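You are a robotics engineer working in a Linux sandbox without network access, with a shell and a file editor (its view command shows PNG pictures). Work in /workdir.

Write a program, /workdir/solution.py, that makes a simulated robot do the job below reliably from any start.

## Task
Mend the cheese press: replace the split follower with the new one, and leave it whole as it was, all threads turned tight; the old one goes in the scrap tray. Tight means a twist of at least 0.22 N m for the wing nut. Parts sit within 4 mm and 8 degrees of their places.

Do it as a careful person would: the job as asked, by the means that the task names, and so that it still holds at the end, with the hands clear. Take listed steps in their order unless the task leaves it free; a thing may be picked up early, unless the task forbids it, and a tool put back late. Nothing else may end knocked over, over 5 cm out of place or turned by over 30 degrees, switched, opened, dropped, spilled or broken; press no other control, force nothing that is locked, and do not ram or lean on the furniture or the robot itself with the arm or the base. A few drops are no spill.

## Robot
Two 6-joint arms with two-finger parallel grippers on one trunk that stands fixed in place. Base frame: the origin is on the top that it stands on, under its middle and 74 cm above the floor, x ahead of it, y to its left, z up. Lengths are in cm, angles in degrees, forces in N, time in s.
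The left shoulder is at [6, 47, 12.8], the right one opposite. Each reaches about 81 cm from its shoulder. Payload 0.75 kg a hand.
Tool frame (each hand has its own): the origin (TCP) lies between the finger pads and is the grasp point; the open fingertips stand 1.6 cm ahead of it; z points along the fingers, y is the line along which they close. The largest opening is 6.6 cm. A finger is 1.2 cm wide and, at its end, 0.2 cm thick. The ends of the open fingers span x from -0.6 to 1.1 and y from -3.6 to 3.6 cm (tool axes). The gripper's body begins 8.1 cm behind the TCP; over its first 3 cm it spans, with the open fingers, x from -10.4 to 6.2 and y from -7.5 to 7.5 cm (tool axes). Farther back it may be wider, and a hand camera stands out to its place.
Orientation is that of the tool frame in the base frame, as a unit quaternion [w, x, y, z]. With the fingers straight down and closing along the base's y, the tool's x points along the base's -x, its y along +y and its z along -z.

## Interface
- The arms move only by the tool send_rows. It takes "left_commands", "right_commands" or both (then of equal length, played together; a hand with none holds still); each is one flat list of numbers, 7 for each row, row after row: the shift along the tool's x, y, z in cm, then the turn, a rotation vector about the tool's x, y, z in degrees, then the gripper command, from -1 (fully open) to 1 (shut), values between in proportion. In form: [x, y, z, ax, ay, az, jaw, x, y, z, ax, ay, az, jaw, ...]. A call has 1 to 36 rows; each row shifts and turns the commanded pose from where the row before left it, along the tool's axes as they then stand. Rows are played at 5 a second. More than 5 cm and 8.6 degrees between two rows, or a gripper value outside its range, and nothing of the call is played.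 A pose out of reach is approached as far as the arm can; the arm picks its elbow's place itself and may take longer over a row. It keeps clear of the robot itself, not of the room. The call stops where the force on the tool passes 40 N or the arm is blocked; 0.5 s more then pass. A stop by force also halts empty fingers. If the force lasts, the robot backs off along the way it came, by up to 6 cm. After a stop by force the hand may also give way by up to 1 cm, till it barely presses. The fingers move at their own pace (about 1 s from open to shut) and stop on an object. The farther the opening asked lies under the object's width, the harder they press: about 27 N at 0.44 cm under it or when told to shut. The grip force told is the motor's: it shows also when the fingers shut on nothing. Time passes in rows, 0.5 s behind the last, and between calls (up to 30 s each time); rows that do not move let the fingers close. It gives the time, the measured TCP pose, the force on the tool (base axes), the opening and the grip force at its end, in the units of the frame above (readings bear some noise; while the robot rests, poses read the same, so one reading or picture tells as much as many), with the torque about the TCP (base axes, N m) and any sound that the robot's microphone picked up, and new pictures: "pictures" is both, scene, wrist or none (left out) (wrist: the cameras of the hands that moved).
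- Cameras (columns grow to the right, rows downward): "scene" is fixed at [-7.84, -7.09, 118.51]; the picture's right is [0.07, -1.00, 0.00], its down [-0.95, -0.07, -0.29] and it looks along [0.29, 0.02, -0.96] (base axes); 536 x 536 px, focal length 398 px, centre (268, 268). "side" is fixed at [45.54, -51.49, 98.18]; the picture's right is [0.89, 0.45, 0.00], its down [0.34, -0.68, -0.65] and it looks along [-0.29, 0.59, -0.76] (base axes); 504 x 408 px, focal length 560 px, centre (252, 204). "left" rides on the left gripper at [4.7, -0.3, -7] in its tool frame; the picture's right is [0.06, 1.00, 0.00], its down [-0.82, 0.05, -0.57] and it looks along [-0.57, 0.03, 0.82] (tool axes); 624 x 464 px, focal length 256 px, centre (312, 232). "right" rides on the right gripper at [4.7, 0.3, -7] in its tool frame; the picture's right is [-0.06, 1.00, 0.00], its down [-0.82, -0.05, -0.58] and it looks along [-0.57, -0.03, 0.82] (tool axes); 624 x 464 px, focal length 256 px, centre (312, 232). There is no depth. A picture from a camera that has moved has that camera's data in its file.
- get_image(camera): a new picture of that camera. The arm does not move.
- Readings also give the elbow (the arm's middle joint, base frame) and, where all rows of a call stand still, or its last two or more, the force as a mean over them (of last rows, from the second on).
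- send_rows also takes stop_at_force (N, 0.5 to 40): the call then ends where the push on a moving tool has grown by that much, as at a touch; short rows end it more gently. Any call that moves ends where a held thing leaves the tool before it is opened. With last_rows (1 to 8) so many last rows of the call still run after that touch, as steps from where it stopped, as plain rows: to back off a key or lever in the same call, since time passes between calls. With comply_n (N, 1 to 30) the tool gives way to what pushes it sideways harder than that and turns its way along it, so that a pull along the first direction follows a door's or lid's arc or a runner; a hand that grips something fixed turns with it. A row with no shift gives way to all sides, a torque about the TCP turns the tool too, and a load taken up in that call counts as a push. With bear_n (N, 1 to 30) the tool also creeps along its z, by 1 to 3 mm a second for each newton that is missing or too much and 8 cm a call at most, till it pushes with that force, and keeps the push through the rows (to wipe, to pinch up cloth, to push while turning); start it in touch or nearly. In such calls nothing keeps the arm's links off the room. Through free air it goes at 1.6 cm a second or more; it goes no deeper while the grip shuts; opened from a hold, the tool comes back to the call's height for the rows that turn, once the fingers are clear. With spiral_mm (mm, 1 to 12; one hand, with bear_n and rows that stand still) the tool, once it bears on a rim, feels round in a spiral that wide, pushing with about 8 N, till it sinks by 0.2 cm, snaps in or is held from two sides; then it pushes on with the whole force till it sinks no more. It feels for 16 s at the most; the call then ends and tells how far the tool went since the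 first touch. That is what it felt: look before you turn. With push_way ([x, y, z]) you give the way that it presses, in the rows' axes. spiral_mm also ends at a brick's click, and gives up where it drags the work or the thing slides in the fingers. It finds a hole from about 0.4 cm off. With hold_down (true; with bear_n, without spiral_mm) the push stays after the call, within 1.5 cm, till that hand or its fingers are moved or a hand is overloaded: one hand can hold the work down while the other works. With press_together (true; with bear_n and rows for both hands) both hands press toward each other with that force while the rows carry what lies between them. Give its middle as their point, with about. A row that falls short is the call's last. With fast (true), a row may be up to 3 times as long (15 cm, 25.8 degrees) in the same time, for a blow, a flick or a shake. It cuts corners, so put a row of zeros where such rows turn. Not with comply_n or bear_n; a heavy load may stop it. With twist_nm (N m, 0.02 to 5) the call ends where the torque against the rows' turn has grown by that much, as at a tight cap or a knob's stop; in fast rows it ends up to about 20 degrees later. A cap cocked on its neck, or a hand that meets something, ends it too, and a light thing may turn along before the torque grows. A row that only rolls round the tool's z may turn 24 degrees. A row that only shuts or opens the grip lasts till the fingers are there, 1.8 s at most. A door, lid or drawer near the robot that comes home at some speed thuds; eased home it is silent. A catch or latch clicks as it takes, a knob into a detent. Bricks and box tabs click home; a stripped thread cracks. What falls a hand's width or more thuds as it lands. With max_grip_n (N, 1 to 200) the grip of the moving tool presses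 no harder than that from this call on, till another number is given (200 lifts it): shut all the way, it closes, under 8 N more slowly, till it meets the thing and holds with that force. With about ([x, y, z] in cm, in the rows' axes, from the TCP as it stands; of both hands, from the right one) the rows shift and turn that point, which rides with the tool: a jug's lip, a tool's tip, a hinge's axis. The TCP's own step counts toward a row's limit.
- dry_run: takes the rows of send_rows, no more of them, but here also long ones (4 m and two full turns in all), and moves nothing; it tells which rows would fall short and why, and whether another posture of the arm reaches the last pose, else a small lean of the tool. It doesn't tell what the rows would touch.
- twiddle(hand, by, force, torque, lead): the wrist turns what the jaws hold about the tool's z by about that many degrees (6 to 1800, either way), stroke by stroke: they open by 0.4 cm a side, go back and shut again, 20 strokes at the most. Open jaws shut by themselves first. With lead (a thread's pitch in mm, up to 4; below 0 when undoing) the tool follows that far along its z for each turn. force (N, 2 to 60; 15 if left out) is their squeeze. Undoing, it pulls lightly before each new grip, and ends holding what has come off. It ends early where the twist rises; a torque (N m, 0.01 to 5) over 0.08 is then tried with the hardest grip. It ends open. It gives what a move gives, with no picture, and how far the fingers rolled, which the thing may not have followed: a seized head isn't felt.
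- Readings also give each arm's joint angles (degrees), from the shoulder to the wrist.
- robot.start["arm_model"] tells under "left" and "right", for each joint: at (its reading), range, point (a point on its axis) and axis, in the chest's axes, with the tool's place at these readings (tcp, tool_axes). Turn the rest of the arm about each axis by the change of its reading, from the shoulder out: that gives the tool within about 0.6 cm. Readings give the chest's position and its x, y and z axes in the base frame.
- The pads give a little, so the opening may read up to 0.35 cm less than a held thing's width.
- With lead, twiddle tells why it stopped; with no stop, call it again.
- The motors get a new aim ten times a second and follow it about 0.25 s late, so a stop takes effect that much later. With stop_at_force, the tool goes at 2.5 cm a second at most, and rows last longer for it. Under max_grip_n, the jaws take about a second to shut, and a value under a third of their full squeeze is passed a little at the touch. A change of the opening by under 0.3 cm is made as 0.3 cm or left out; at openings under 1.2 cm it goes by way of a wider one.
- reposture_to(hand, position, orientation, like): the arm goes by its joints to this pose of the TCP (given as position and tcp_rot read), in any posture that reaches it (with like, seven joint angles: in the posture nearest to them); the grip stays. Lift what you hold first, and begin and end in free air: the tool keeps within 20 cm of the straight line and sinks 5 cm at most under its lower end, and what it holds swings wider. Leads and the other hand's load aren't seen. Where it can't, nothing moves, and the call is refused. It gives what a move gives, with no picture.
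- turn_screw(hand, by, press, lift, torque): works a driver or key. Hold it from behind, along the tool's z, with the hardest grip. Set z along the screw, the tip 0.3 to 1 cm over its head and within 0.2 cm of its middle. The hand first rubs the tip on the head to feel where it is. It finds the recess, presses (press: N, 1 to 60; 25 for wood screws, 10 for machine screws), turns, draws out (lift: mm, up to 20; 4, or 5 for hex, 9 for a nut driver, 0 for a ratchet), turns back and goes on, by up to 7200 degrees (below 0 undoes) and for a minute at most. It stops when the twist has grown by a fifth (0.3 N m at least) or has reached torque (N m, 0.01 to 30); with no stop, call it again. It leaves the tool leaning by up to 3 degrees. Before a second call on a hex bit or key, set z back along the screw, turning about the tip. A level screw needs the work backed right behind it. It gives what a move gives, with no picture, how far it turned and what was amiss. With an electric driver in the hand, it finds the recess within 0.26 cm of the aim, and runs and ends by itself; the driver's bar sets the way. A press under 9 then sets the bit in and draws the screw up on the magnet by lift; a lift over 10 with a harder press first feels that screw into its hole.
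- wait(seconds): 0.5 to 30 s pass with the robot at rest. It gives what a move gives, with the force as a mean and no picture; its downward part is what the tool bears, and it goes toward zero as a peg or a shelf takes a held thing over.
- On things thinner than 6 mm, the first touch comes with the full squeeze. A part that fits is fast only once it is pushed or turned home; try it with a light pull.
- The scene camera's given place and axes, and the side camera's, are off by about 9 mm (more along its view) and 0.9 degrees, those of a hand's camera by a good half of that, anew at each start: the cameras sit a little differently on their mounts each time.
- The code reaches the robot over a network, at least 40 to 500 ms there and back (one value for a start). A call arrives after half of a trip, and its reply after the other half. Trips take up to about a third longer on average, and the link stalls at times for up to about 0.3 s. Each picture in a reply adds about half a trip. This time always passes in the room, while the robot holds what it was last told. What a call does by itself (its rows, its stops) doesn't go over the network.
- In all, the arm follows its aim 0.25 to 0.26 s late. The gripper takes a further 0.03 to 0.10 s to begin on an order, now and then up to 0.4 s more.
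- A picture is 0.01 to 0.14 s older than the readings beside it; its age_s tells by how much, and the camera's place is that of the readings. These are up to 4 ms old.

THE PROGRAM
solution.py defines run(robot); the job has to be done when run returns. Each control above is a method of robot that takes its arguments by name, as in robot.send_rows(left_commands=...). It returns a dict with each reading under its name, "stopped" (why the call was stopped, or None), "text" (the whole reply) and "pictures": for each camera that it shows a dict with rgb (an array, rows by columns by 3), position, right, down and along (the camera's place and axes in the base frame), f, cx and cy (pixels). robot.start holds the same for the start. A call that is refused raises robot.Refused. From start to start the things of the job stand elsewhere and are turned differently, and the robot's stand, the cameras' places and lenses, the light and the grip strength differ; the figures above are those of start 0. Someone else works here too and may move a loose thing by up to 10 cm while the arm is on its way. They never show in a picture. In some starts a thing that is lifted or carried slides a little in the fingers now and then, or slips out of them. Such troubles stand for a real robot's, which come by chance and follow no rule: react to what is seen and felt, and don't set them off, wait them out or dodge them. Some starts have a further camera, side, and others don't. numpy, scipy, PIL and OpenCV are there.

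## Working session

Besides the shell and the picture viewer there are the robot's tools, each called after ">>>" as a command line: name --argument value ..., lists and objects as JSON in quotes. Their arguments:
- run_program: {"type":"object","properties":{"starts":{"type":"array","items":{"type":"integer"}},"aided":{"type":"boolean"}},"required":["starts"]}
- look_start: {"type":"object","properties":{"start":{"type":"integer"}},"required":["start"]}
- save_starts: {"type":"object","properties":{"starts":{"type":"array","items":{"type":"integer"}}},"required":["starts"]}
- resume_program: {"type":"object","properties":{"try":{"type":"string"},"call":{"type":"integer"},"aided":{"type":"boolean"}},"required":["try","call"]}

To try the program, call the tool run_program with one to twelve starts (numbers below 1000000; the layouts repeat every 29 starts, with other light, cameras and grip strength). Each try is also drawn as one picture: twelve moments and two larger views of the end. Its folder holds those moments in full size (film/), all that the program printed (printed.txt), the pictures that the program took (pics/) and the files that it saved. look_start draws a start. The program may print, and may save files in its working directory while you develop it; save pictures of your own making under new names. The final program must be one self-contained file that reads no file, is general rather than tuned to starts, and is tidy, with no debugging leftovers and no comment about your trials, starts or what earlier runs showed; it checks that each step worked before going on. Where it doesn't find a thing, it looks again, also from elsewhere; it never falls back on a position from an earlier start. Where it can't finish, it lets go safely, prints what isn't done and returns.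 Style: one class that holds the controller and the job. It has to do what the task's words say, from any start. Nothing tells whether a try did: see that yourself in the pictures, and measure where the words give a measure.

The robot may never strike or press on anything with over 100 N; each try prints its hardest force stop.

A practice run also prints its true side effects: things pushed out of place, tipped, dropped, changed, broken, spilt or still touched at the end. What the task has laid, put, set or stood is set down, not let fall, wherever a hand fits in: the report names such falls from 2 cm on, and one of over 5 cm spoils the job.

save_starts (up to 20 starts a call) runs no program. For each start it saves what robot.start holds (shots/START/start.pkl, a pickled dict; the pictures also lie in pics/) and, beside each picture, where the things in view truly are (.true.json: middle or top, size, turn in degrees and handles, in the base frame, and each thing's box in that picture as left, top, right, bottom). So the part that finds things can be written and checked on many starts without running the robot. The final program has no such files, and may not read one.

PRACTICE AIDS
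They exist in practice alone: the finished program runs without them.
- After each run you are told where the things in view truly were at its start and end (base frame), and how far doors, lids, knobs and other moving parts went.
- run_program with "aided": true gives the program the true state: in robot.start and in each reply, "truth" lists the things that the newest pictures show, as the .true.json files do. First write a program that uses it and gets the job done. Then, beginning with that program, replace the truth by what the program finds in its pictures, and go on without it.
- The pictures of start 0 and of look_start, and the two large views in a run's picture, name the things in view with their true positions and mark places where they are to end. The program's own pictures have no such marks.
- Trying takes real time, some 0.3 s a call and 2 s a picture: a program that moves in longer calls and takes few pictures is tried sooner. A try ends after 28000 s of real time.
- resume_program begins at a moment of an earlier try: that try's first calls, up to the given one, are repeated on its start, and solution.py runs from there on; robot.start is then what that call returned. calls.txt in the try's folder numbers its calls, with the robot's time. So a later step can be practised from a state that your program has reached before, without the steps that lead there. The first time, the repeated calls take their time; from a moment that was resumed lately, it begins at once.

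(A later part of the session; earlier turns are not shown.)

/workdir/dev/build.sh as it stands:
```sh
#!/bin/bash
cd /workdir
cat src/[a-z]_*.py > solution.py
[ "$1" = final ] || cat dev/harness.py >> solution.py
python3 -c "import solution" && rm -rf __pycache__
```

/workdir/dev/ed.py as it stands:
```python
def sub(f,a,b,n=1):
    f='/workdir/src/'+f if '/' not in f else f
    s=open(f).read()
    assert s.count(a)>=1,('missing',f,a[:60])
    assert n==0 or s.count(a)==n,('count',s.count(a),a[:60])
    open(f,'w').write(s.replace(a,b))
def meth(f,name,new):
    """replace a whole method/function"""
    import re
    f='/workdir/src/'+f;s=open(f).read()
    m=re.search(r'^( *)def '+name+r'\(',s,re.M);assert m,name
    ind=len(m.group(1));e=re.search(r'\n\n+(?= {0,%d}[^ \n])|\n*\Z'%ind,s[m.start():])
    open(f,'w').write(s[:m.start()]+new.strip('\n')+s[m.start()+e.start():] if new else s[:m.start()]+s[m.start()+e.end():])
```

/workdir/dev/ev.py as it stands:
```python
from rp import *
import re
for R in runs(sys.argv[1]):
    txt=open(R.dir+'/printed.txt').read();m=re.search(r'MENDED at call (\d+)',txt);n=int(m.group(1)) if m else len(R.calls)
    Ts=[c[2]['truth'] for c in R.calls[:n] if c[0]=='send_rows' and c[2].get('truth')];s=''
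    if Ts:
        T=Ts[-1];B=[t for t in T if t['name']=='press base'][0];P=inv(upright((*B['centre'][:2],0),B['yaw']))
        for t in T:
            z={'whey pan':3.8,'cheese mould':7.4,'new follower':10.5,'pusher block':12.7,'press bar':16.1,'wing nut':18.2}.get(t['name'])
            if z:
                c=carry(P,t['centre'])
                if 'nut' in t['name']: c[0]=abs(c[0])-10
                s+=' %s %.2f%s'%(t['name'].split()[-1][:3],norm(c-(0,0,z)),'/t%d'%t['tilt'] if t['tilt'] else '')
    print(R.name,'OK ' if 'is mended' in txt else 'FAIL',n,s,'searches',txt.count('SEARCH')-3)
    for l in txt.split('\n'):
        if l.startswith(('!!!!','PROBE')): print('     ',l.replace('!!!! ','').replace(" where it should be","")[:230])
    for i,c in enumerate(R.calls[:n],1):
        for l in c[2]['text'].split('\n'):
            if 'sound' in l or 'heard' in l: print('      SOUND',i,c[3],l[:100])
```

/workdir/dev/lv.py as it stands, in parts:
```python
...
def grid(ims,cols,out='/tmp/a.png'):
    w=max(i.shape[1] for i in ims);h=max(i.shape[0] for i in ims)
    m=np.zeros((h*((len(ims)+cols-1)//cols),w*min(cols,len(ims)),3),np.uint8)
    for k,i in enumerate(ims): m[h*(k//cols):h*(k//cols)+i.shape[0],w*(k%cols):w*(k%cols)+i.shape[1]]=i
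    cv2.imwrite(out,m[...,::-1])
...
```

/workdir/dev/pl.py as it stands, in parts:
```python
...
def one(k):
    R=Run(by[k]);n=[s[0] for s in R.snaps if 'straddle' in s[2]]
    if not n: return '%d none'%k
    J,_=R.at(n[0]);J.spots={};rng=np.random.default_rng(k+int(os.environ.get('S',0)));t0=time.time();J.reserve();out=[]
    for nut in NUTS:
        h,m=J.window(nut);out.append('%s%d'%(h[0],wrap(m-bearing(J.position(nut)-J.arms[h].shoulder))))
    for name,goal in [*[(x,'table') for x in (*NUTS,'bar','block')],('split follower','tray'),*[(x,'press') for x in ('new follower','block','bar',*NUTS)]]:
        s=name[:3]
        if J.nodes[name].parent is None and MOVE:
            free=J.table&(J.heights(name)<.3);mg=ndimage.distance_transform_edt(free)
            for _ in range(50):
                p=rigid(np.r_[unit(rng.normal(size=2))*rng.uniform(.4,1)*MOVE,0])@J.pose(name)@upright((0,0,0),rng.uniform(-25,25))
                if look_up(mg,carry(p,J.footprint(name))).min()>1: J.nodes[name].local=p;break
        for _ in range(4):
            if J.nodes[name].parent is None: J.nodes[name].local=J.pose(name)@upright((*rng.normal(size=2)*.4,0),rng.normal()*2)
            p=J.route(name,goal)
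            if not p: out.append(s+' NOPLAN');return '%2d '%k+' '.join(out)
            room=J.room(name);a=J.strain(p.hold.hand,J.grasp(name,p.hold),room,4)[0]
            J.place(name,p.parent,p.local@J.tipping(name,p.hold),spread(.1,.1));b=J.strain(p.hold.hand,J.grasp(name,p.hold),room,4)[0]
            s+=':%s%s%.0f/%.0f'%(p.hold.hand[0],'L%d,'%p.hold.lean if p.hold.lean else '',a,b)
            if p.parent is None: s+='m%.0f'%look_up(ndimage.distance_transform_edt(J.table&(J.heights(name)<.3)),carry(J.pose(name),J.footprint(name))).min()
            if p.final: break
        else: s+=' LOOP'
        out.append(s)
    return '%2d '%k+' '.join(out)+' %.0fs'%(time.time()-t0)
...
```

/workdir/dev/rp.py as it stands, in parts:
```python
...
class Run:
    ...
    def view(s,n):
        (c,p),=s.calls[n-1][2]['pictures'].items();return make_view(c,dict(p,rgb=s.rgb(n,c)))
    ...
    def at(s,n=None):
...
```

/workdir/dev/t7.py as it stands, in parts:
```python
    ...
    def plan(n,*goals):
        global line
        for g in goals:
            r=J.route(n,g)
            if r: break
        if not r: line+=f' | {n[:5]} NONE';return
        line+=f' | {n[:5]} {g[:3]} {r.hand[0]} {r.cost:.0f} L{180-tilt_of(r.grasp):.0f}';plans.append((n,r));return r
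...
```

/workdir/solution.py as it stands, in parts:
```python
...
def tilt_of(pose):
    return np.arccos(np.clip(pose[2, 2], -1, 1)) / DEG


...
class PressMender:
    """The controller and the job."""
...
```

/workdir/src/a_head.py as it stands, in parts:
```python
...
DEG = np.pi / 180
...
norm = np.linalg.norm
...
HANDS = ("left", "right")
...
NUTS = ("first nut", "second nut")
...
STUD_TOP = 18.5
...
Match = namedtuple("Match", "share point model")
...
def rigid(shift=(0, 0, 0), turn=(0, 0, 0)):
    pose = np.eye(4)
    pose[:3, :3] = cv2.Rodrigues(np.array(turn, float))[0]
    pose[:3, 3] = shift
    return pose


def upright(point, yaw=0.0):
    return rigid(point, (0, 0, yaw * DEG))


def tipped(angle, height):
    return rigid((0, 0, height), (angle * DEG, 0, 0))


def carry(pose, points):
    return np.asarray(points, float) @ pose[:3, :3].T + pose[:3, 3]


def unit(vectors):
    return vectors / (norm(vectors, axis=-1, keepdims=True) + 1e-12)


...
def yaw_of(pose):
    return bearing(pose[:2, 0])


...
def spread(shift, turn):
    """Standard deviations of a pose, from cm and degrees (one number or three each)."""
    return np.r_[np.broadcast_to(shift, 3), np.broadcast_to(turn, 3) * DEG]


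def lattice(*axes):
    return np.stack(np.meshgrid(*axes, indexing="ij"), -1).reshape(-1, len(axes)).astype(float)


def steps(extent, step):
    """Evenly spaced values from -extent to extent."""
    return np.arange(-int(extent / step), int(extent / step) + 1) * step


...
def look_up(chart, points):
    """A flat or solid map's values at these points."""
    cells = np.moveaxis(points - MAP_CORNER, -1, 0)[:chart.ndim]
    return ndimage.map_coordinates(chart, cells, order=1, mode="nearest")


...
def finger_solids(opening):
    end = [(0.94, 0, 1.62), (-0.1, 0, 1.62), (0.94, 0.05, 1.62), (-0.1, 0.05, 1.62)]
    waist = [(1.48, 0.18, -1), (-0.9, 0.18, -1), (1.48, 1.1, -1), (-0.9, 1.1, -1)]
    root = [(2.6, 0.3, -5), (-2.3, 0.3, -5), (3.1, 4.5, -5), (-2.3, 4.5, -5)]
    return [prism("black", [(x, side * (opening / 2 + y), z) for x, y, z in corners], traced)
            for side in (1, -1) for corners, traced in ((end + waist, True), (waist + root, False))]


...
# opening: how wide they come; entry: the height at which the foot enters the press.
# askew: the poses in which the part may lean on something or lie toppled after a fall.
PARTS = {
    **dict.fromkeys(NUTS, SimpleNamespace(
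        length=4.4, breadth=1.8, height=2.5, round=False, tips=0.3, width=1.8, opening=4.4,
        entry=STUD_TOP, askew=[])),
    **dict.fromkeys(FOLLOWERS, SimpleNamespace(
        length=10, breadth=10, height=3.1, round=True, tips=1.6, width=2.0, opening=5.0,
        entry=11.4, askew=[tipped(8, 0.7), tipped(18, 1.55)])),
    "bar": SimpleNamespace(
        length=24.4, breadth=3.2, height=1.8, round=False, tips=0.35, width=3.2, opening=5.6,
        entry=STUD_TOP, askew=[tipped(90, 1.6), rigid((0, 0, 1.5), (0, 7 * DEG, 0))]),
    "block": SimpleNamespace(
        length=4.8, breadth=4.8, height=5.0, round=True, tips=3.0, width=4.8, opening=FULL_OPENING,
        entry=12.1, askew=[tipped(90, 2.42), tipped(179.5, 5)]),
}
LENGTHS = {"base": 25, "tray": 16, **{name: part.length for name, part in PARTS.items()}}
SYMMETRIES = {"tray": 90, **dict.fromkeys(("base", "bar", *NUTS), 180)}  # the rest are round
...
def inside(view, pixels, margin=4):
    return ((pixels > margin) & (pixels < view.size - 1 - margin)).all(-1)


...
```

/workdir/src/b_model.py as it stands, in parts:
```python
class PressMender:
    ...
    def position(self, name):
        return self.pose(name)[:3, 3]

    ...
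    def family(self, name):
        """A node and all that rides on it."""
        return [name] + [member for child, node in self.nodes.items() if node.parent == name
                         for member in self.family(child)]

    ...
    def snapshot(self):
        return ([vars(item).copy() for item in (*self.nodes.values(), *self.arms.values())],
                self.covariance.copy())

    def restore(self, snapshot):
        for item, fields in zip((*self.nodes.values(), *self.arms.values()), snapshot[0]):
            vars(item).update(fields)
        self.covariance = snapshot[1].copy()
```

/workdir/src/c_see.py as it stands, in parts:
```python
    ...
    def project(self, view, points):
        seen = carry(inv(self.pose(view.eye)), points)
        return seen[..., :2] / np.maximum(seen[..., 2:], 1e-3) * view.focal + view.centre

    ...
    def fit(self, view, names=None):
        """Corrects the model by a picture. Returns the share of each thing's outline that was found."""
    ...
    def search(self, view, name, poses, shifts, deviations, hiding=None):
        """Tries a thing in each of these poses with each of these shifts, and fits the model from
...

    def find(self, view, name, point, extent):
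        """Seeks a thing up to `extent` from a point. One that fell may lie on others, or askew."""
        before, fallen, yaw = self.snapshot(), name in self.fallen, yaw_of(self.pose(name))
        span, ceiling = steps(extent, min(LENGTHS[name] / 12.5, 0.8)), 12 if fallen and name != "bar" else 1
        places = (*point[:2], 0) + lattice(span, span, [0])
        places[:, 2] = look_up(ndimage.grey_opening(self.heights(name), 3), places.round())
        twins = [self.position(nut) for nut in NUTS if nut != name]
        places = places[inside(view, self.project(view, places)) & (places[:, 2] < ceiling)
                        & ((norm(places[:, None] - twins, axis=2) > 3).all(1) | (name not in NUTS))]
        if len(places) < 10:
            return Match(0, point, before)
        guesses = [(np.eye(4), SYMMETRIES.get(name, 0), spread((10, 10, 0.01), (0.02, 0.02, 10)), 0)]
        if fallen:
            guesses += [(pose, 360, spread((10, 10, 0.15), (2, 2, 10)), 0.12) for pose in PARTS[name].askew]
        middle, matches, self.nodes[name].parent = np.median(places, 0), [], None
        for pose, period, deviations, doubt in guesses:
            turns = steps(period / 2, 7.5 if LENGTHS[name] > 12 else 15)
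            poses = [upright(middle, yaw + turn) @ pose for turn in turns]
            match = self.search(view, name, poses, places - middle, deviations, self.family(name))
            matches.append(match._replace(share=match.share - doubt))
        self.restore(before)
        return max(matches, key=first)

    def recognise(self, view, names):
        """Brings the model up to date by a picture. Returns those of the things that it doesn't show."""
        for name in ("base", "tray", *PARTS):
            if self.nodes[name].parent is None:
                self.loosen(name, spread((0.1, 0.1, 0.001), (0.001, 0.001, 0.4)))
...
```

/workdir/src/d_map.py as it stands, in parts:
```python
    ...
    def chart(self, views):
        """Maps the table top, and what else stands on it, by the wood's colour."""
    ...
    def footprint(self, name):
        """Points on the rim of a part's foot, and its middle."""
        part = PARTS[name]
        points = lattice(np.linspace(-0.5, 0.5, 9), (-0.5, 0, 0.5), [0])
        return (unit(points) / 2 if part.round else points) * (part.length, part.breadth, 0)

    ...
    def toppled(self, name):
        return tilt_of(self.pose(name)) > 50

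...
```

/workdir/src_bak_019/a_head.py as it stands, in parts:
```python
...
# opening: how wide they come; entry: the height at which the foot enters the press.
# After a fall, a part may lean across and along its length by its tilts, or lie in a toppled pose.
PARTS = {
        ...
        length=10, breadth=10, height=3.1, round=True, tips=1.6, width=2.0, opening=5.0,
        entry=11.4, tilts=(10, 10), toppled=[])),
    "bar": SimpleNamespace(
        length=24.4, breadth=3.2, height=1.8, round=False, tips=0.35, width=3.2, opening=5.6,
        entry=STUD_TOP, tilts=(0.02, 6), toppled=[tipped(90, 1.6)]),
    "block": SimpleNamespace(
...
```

View /tmp/a.png

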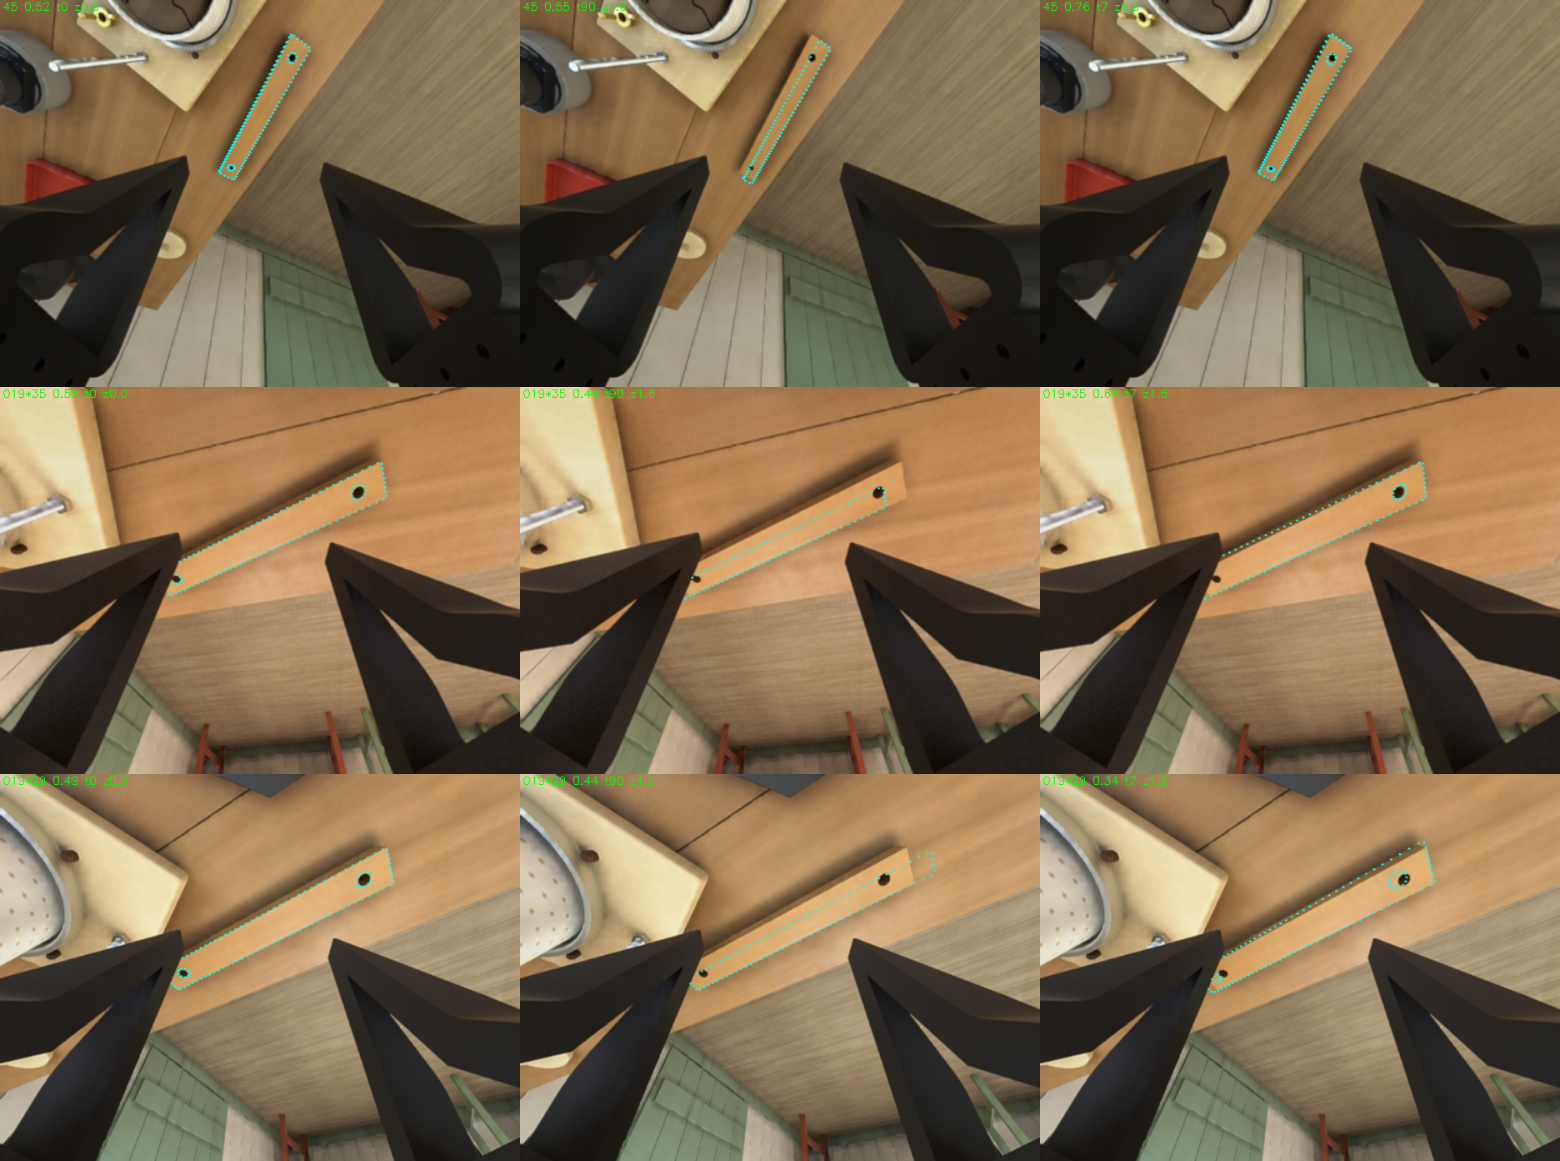

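```bash
cd /workdir/dev; export OMP_NUM_THREADS=1; cat > q.py <<'E'
from ed import *
sub('a_head.py','''# askew: the poses in which the part may lean on something or lie toppled after a fall.''','''# After a fall, a part may lean across and along its length by its tilts, or lie in a toppled pose.''')
sub('a_head.py','entry=STUD_TOP, askew=[]','entry=STUD_TOP, tilts=None, toppled=[]')
sub('a_head.py','askew=[tipped(8, 0.7), tipped(18, 1.55)]','tilts=(10, 10), toppled=[]')
sub('a_head.py','askew=[tipped(90, 1.6), rigid((0, 0, 1.5), (0, 7 * DEG, 0))]','tilts=(0.02, 6), toppled=[tipped(90, 1.6)]')
sub('a_head.py','askew=[tipped(90, 2.42), tipped(179.5, 5)]','tilts=None, toppled=[tipped(90, 2.42), tipped(179.5, 5)]')
meth('c_see.py','find','''
    def find(self, view, name, point, extent):
        """Seeks a thing up to `extent` from a point. One that fell may lie on others, lean, or have toppled."""
        before, fallen, yaw = self.snapshot(), name in self.fallen, yaw_of(self.pose(name))
        span = steps(extent, min(LENGTHS[name] / 12.5, 0.8))
        places = (*point[:2], 0) + lattice(span, span, [0])
        places[:, 2] = look_up(ndimage.grey_opening(self.heights(name), 3), places.round())
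        twins = [self.position(nut) for nut in NUTS if nut != name]
        places = places[inside(view, self.project(view, places)) & (places[:, 2] < (STUD_TOP if fallen else 1))
                        & ((norm(places[:, None] - twins, axis=2) > 3).all(1) | (name not in NUTS))]
        if len(places) < 10:
            return Match(0, point, before)
        guesses = [(np.eye(4), (0.02, 0.02))]
        if fallen:
            guesses += [(pose, (0.02, 0.02)) for pose in PARTS[name].toppled]
            guesses += [(np.eye(4), PARTS[name].tilts)] if PARTS[name].tilts else []
        middle, matches, self.nodes[name].parent = np.median(places, 0), [], None
        for pose, tilts in guesses:
            period = SYMMETRIES.get(name, 0) if abs(pose[2, 2]) > 0.9 else 360
            poses = [upright(middle, yaw + turn) @ pose for turn in steps(period / 2, 7.5 if LENGTHS[name] > 6 else 15)]
            match = self.search(view, name, poses, places - middle, spread((10, 10, max(tilts) / 8), (*tilts, 10)),
                                self.family(name))
            doubt = 0.15 if name == "bar" and matches else 0  # any long edge may pass for a toppled bar
            matches.append(match._replace(share=match.share - doubt))
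        self.restore(before)
        return max(matches, key=first)
''')
meth('c_see.py','match','''
    def supported(self, name):
        """Whether a part can lie where the model has it: borne up round its middle, and not inside anything."""
        pose, heights, rim = self.pose(name), self.heights(name), self.footprint(name)
        points = carry(pose, np.vstack([rim, rim + (0, 0, PARTS[name].height)]))
        floor, props = (look_up(change(heights, 3), points) for change in (ndimage.grey_erosion, ndimage.grey_dilation))
        levers = (points - points.mean(0))[points[:, 2] < props + 0.7] @ unit(lattice(*[steps(1, 1)] * 2, [0])).T
        return (points[:, 2] > floor - 0.7).all() and (levers > -1).any(0).all()

    def match(self, view, name):
        """Fits the model, and tells how well a thing shows: not at all, if its place is unsure or can't be."""
        share, slot = self.fit(view)[name], self.nodes[name].slot
        likely = self.covariance[slot, slot].trace() < 25 and (name not in self.fallen or self.supported(name))
        return Match(share * likely, self.position(name), self.snapshot())
''')
E
python3 q.py;  (time python3 fd.py bar foll block) 2>&1 | grep -v "new f  t  0 z 0.0 | [01].[0-9]* d0.[0-6] z.0.[0-3] t  [0-3]$"
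```

```text
29:214  bar    t  0 z15.2 | 0.85 d0.1 z-0.0 t  0 | 0.31 d2.7 z-0.0 t  0 | 0.20 d9.9 z-15.2 t  0 | CLOSE 0.37 d0.1 z-0.0 t  0
34:240  bar    t 90 z 0.0 | 0.69 d0.1 z+0.0 t 90 | 0.67 d0.1 z+0.0 t 90 | 0.83 d0.1 z+0.0 t 90 | CLOSE 0.94 d0.2 z-0.0 t 90
34:264  block  t180 z 3.0 | 0.82 d0.1 z-0.1 t179 | 0.41 d1.4 z-0.1 t  0 | 0.91 d0.2 z-0.1 t179 | CLOSE 0.77 d0.1 z-0.1 t180
34:291  split  t  0 z11.4 | 0.70 d0.1 z-0.2 t  2 | 0.70 d0.1 z-0.1 t  1 | 0.64 d3.8 z-0.9 t  4 | CLOSE 0.71 d0.0 z-0.0 t  1
35:238  bar    t  0 z 0.0 | 0.72 d0.1 z+0.0 t  0
35:255  bar    t180 z 0.0 | 0.58 d0.1 z+0.0 t  0 | 0.64 d0.0 z+0.0 t  0 | 0.75 d0.1 z+0.0 t  0 | CLOSE 0.47 d0.1 z+0.0 t  0
35:279  block  t  0 z10.2 | 0.91 d0.0 z+0.0 t  0 | 0.97 d0.0 z+0.0 t  0 | 0.90 d0.0 z+0.0 t  0 | CLOSE 0.86 d0.0 z+0.0 t  0
36:213  bar    t  0 z 0.0 | 0.51 d0.1 z+0.0 t  0
36:230  bar    t  0 z 0.0 | 0.47 d0.1 z+0.0 t  0
36:251  bar    t  0 z11.4 | 0.42 d0.1 z-0.2 t  2 | 0.51 d0.6 z-1.2 t  0 | 0.51 d0.1 z-0.1 t  0
37:207  bar    t 90 z 0.0 | 0.82 d0.3 z+0.0 t 90 | 0.83 d0.3 z+0.0 t 90 | 0.83 d0.3 z+0.0 t 90 | CLOSE 0.85 d0.4 z+0.0 t 90
37:230  block  t180 z 0.0 | 0.92 d0.3 z+0.0 t180 | 0.94 d0.2 z+0.0 t179 | 0.98 d0.2 z+0.0 t180 | CLOSE 0.92 d0.3 z+0.0 t180
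37:257  split  t  0 z 9.0 | 0.81 d0.1 z+0.1 t  0 | 0.63 d1.5 z-0.1 t  6 | 0.57 d1.3 z+0.2 t  8 | CLOSE 0.94 d0.1 z+0.1 t  0
40:208  bar    t  0 z15.2 | 0.08 d9.9 z-14.5 t 90 | 0.14 d9.9 z-15.2 t  0 | 0.25 d1.0 z+0.7 t 90
40:256  new f  t155 z-2.2 | 0.94 d0.2 z+1.0 t  8 | 0.98 d0.4 z+1.6 t  7 | 0.56 d0.6 z-0.3 t  0 | CLOSE 0.94 d0.3 z+1.6 t  7
43:225  bar    t  0 z 0.0 | 0.70 d0.2 z+0.0 t  0
43:242  bar    t  0 z 0.0 | 0.68 d0.2 z+0.0 t  0
43:260  bar    t  0 z 0.0 | 0.70 d0.2 z+0.0 t  0
43:280  block  t 90 z-0.8 | 0.69 d0.5 z+0.0 t 90 | 0.67 d0.3 z+0.0 t 90 | 0.73 d0.6 z+0.0 t 90
43:304  split  t  0 z 9.0 | 0.83 d0.0 z+0.1 t  0 | 0.89 d0.1 z+0.1 t  0 | 0.59 d0.9 z+0.1 t  0 | CLOSE 0.99 d0.1 z+0.1 t  0
44:225  bar    t  0 z15.2 | 0.57 d1.6 z-0.0 t  0 | 0.60 d0.1 z+0.2 t  0 | 0.55 d0.2 z-0.0 t  0 | CLOSE 0.68 d0.1 z+0.2 t  0
44:282  new f  t 11 z-0.2 | 0.90 d0.4 z-0.3 t  5 | 0.97 d0.3 z-0.2 t  6 | 0.92 d0.3 z-0.4 t  3 | CLOSE 0.96 d0.2 z+0.0 t 10
45:220  bar    t  0 z 0.0 | 0.52 d0.2 z+0.0 t  0
45:237  bar    t  0 z 0.0 | 0.58 d0.1 z+0.0 t  0
45:269  block  t180 z 0.0 | 0.88 d0.7 z+0.0 t180 | 0.91 d0.6 z+0.0 t180 | 0.91 d0.5 z+0.0 t180 | CLOSE 0.94 d0.5 z+0.0 t180
45:293  split  t  0 z 9.0 | 0.91 d0.0 z+0.1 t  0 | 0.97 d0.1 z+0.1 t  0 | 0.77 d0.4 z+0.7 t  1 | CLOSE 0.87 d0.1 z+0.1 t  0
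49:210  bar    t  0 z 0.0 | 0.63 d0.1 z+0.0 t  0
49:227  bar    t  0 z 0.0 | 0.66 d0.2 z+0.0 t  0
49:245  bar    t  0 z 0.0 | 0.79 d0.2 z+0.0 t  0
49:264  block  t  0 z10.2 | 0.89 d0.0 z+0.0 t  0 | 0.96 d0.1 z+0.0 t  0 | 0.75 d0.0 z+0.0 t  0 | CLOSE 0.79 d0.1 z+0.0 t  0
49:346  new f  t 23 z-0.5 | 0.83 d0.0 z+0.1 t 23 | 0.00 d0.5 z-1.8 t  0 | 0.90 d0.1 z-0.3 t 21 | CLOSE 0.85 d0.1 z+0.1 t 23
53:231  bar    t  7 z28.6 | 0.05 d8.3 z-29.3 t 90 | 0.34 d9.9 z-30.0 t  0 | 0.18 d9.9 z-30.0 t  0
53:266  new f  t  0 z 0.0 | 1.00 d9.9 z-0.1 t  0
53:285  new f  t  0 z 0.0 | 1.00 d9.9 z-0.1 t  0
53:303  new f  t  0 z 0.0 | 1.00 d9.9 z-0.0 t  0
57:212  bar    t  7 z 0.0 | 0.20 d2.9 z-1.6 t  0 | 0.38 d0.1 z-0.3 t  5 | 0.14 d6.3 z+0.1 t 90
57:235  block  t 90 z-0.8 | 0.68 d0.1 z+0.0 t 90 | 0.61 d0.5 z+0.0 t 90 | 0.57 d1.1 z+0.1 t  0
57:257  split  t  0 z 9.0 | 0.88 d0.3 z+2.0 t  3 | 0.92 d0.1 z+0.1 t  0 | 0.64 d0.1 z+0.1 t  1 | CLOSE 0.76 d0.4 z+2.0 t  4
57:321  new f  t 79 z 2.2 | 0.81 d3.3 z+2.5 t  2 | 0.69 d7.6 z+2.5 t  0 | 0.36 d9.9 z+1.4 t  0

real	5m5.270s
user	9m27.174s
sys	0m1.956s
```

```bash
cd /workdir/dev; export OMP_NUM_THREADS=1; cat >> rp.py <<'E'
def rechart(R):
    n=[s[0] for s in R.snaps if s[1]=='scene'][1];J,v=R.at(n)
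    def views():
        for k in (n,n+1,n+2):
            v=R.view(k)
            for h in HANDS: J.nodes[h].solids=finger_solids(J.arms[h].opening) if v.eye.startswith(h) else []
            yield v
    J.chart(views());return J
def layouts():
    L={}
    for d in sorted(glob.glob('/workdir/runs/0[1-9]*')):
        if glob.glob(d+'/log.pkl') and d.split('/')[-1]>'012': L[int(d.split('start')[-1])%29]=d.split('/')[-1]
    return L
E
sed -i 's/J,_=R.at(n\[0\]);J.spots={}/J=rechart(R);J.spots={}/' pl.py
cat > q.py <<'E'
from rp import *
L=layouts();ims=[]
for k in sorted(L):
    J=rechart(Run(L[k]))
    h=J.heights(None);im=np.zeros((*h.shape,3),np.uint8);im[J.table]=(160,110,60);im[h>.3]=(255,255,255);im[J.clutter>0]=(200,0,0);im[J.clutter>30]=(0,0,200);im[40,:]=(0,255,0)
    im=cv2.resize(im[::-1,::-1],None,fx=2,fy=2,interpolation=cv2.INTER_NEAREST).copy();cv2.putText(im,str(k),(2,14),0,.5,(0,255,255));im[:,0]=im[0]=90;ims.append(im)
grid(ims,6)
E
python3 q.py
```

```text
(no output)
```

View /tmp/a.png

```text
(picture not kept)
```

```bash
cd /workdir/dev; export OMP_NUM_THREADS=1; ./build.sh; cat >> harness.py <<'E'
_take = PressMender.take
def take(J, name, plan):
    print('TAKE', len(J.robot.calls), name, tuple(plan.hold)[:3], plan.hold.tilts[0], 'to', plan.parent, plan.local[:3, 3], 'tilt %.0f' % tilt_of(J.pose(name))); _take(J, name, plan)
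take.__code__ = take.__code__.replace(co_name='wrapped'); PressMender.take = take
E
./build.sh; tail -5 ../solution.py | cut -c1-100; python3 ev.py '016*' | grep -v PROBE; nohup python3 pl.py > /tmp/pl.txt 2>&1 &
```

```text
        print('END clock', R.clock, 'real %.0f' % (time.time() - t0), 'cpu %.0f' % time.process_time
_take = PressMender.take
def take(J, name, plan):
    print('TAKE', len(J.robot.calls), name, tuple(plan.hold)[:3], plan.hold.tilts[0], 'to', plan.par
take.__code__ = take.__code__.replace(co_name='wrapped'); PressMender.take = take
016_start42 FAIL 323  pan 0.00 mou 0.00 fol 27.97 blo 37.89 bar 25.50 nut 20.90 nut 34.28 searches 12
      Setback 271 the split follower slipped out of the fingers
      Setback 283 the right hand met something
      Setback 288 the split follower isn't seen
      Setback 301 the right hand met something
      Setback 313 the right hand met something
      Setback 320 the split follower isn't seen
      Unfinished 320 the split follower isn't seen
016_start45 OK  579  pan 0.00 mou 0.10 fol 0.10 blo 0.00 bar 0.00 nut 0.06 nut 0.14 searches 6
016_start49 OK  583  pan 0.00 mou 0.00 fol 0.10 blo 0.10 bar 0.10 nut 0.11 nut 0.01 searches 4
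016_start51 FAIL 331  pan 0.00 mou 0.00 fol 0.10 blo 0.14 bar 34.87 nut 22.94 nut 24.04 searches 2
      Unfinished 329 the bar can't be brought to the press
016_start52 OK  595  pan 0.00 mou 0.14 fol 0.14 blo 0.10 bar 0.14 nut 0.04 nut 0.11 searches 5
016_start53 OK  571  pan 0.10 mou 0.10 fol 0.00 blo 0.10 bar 0.00 nut 0.05 nut 0.15 searches 4
016_start54 OK  594  pan 0.00 mou 0.00 fol 0.10 blo 0.14 bar 0.20 nut 0.08 nut 0.07 searches 5
      Setback 294 the new follower slipped out of the fingers
016_start56 OK  636  pan 0.00 mou 0.10 fol 0.20 blo 0.41 bar 0.22 nut 0.08 nut 0.12 searches 10
      Setback 273 the new follower isn't seen
016_start57 OK  587  pan 0.00 mou 0.00 fol 0.10 blo 0.00 bar 0.10 nut 0.10 nut 0.04 searches 5
016_start59 FAIL 325  pan 0.00 mou 0.10 fol 0.22 blo 0.14 bar 26.22 nut 27.06 nut 22.13 searches 8
      Unfinished 323 the bar can't be brought to the press
016_start60 OK  616  pan 0.00 mou 0.00 fol 0.10 blo 0.14 bar 0.10 nut 0.03 nut 0.08 searches 1
016_start62 OK  569  pan 0.00 mou 0.00 fol 0.10 blo 0.00 bar 0.14 nut 0.05 nut 0.05 searches 3
```

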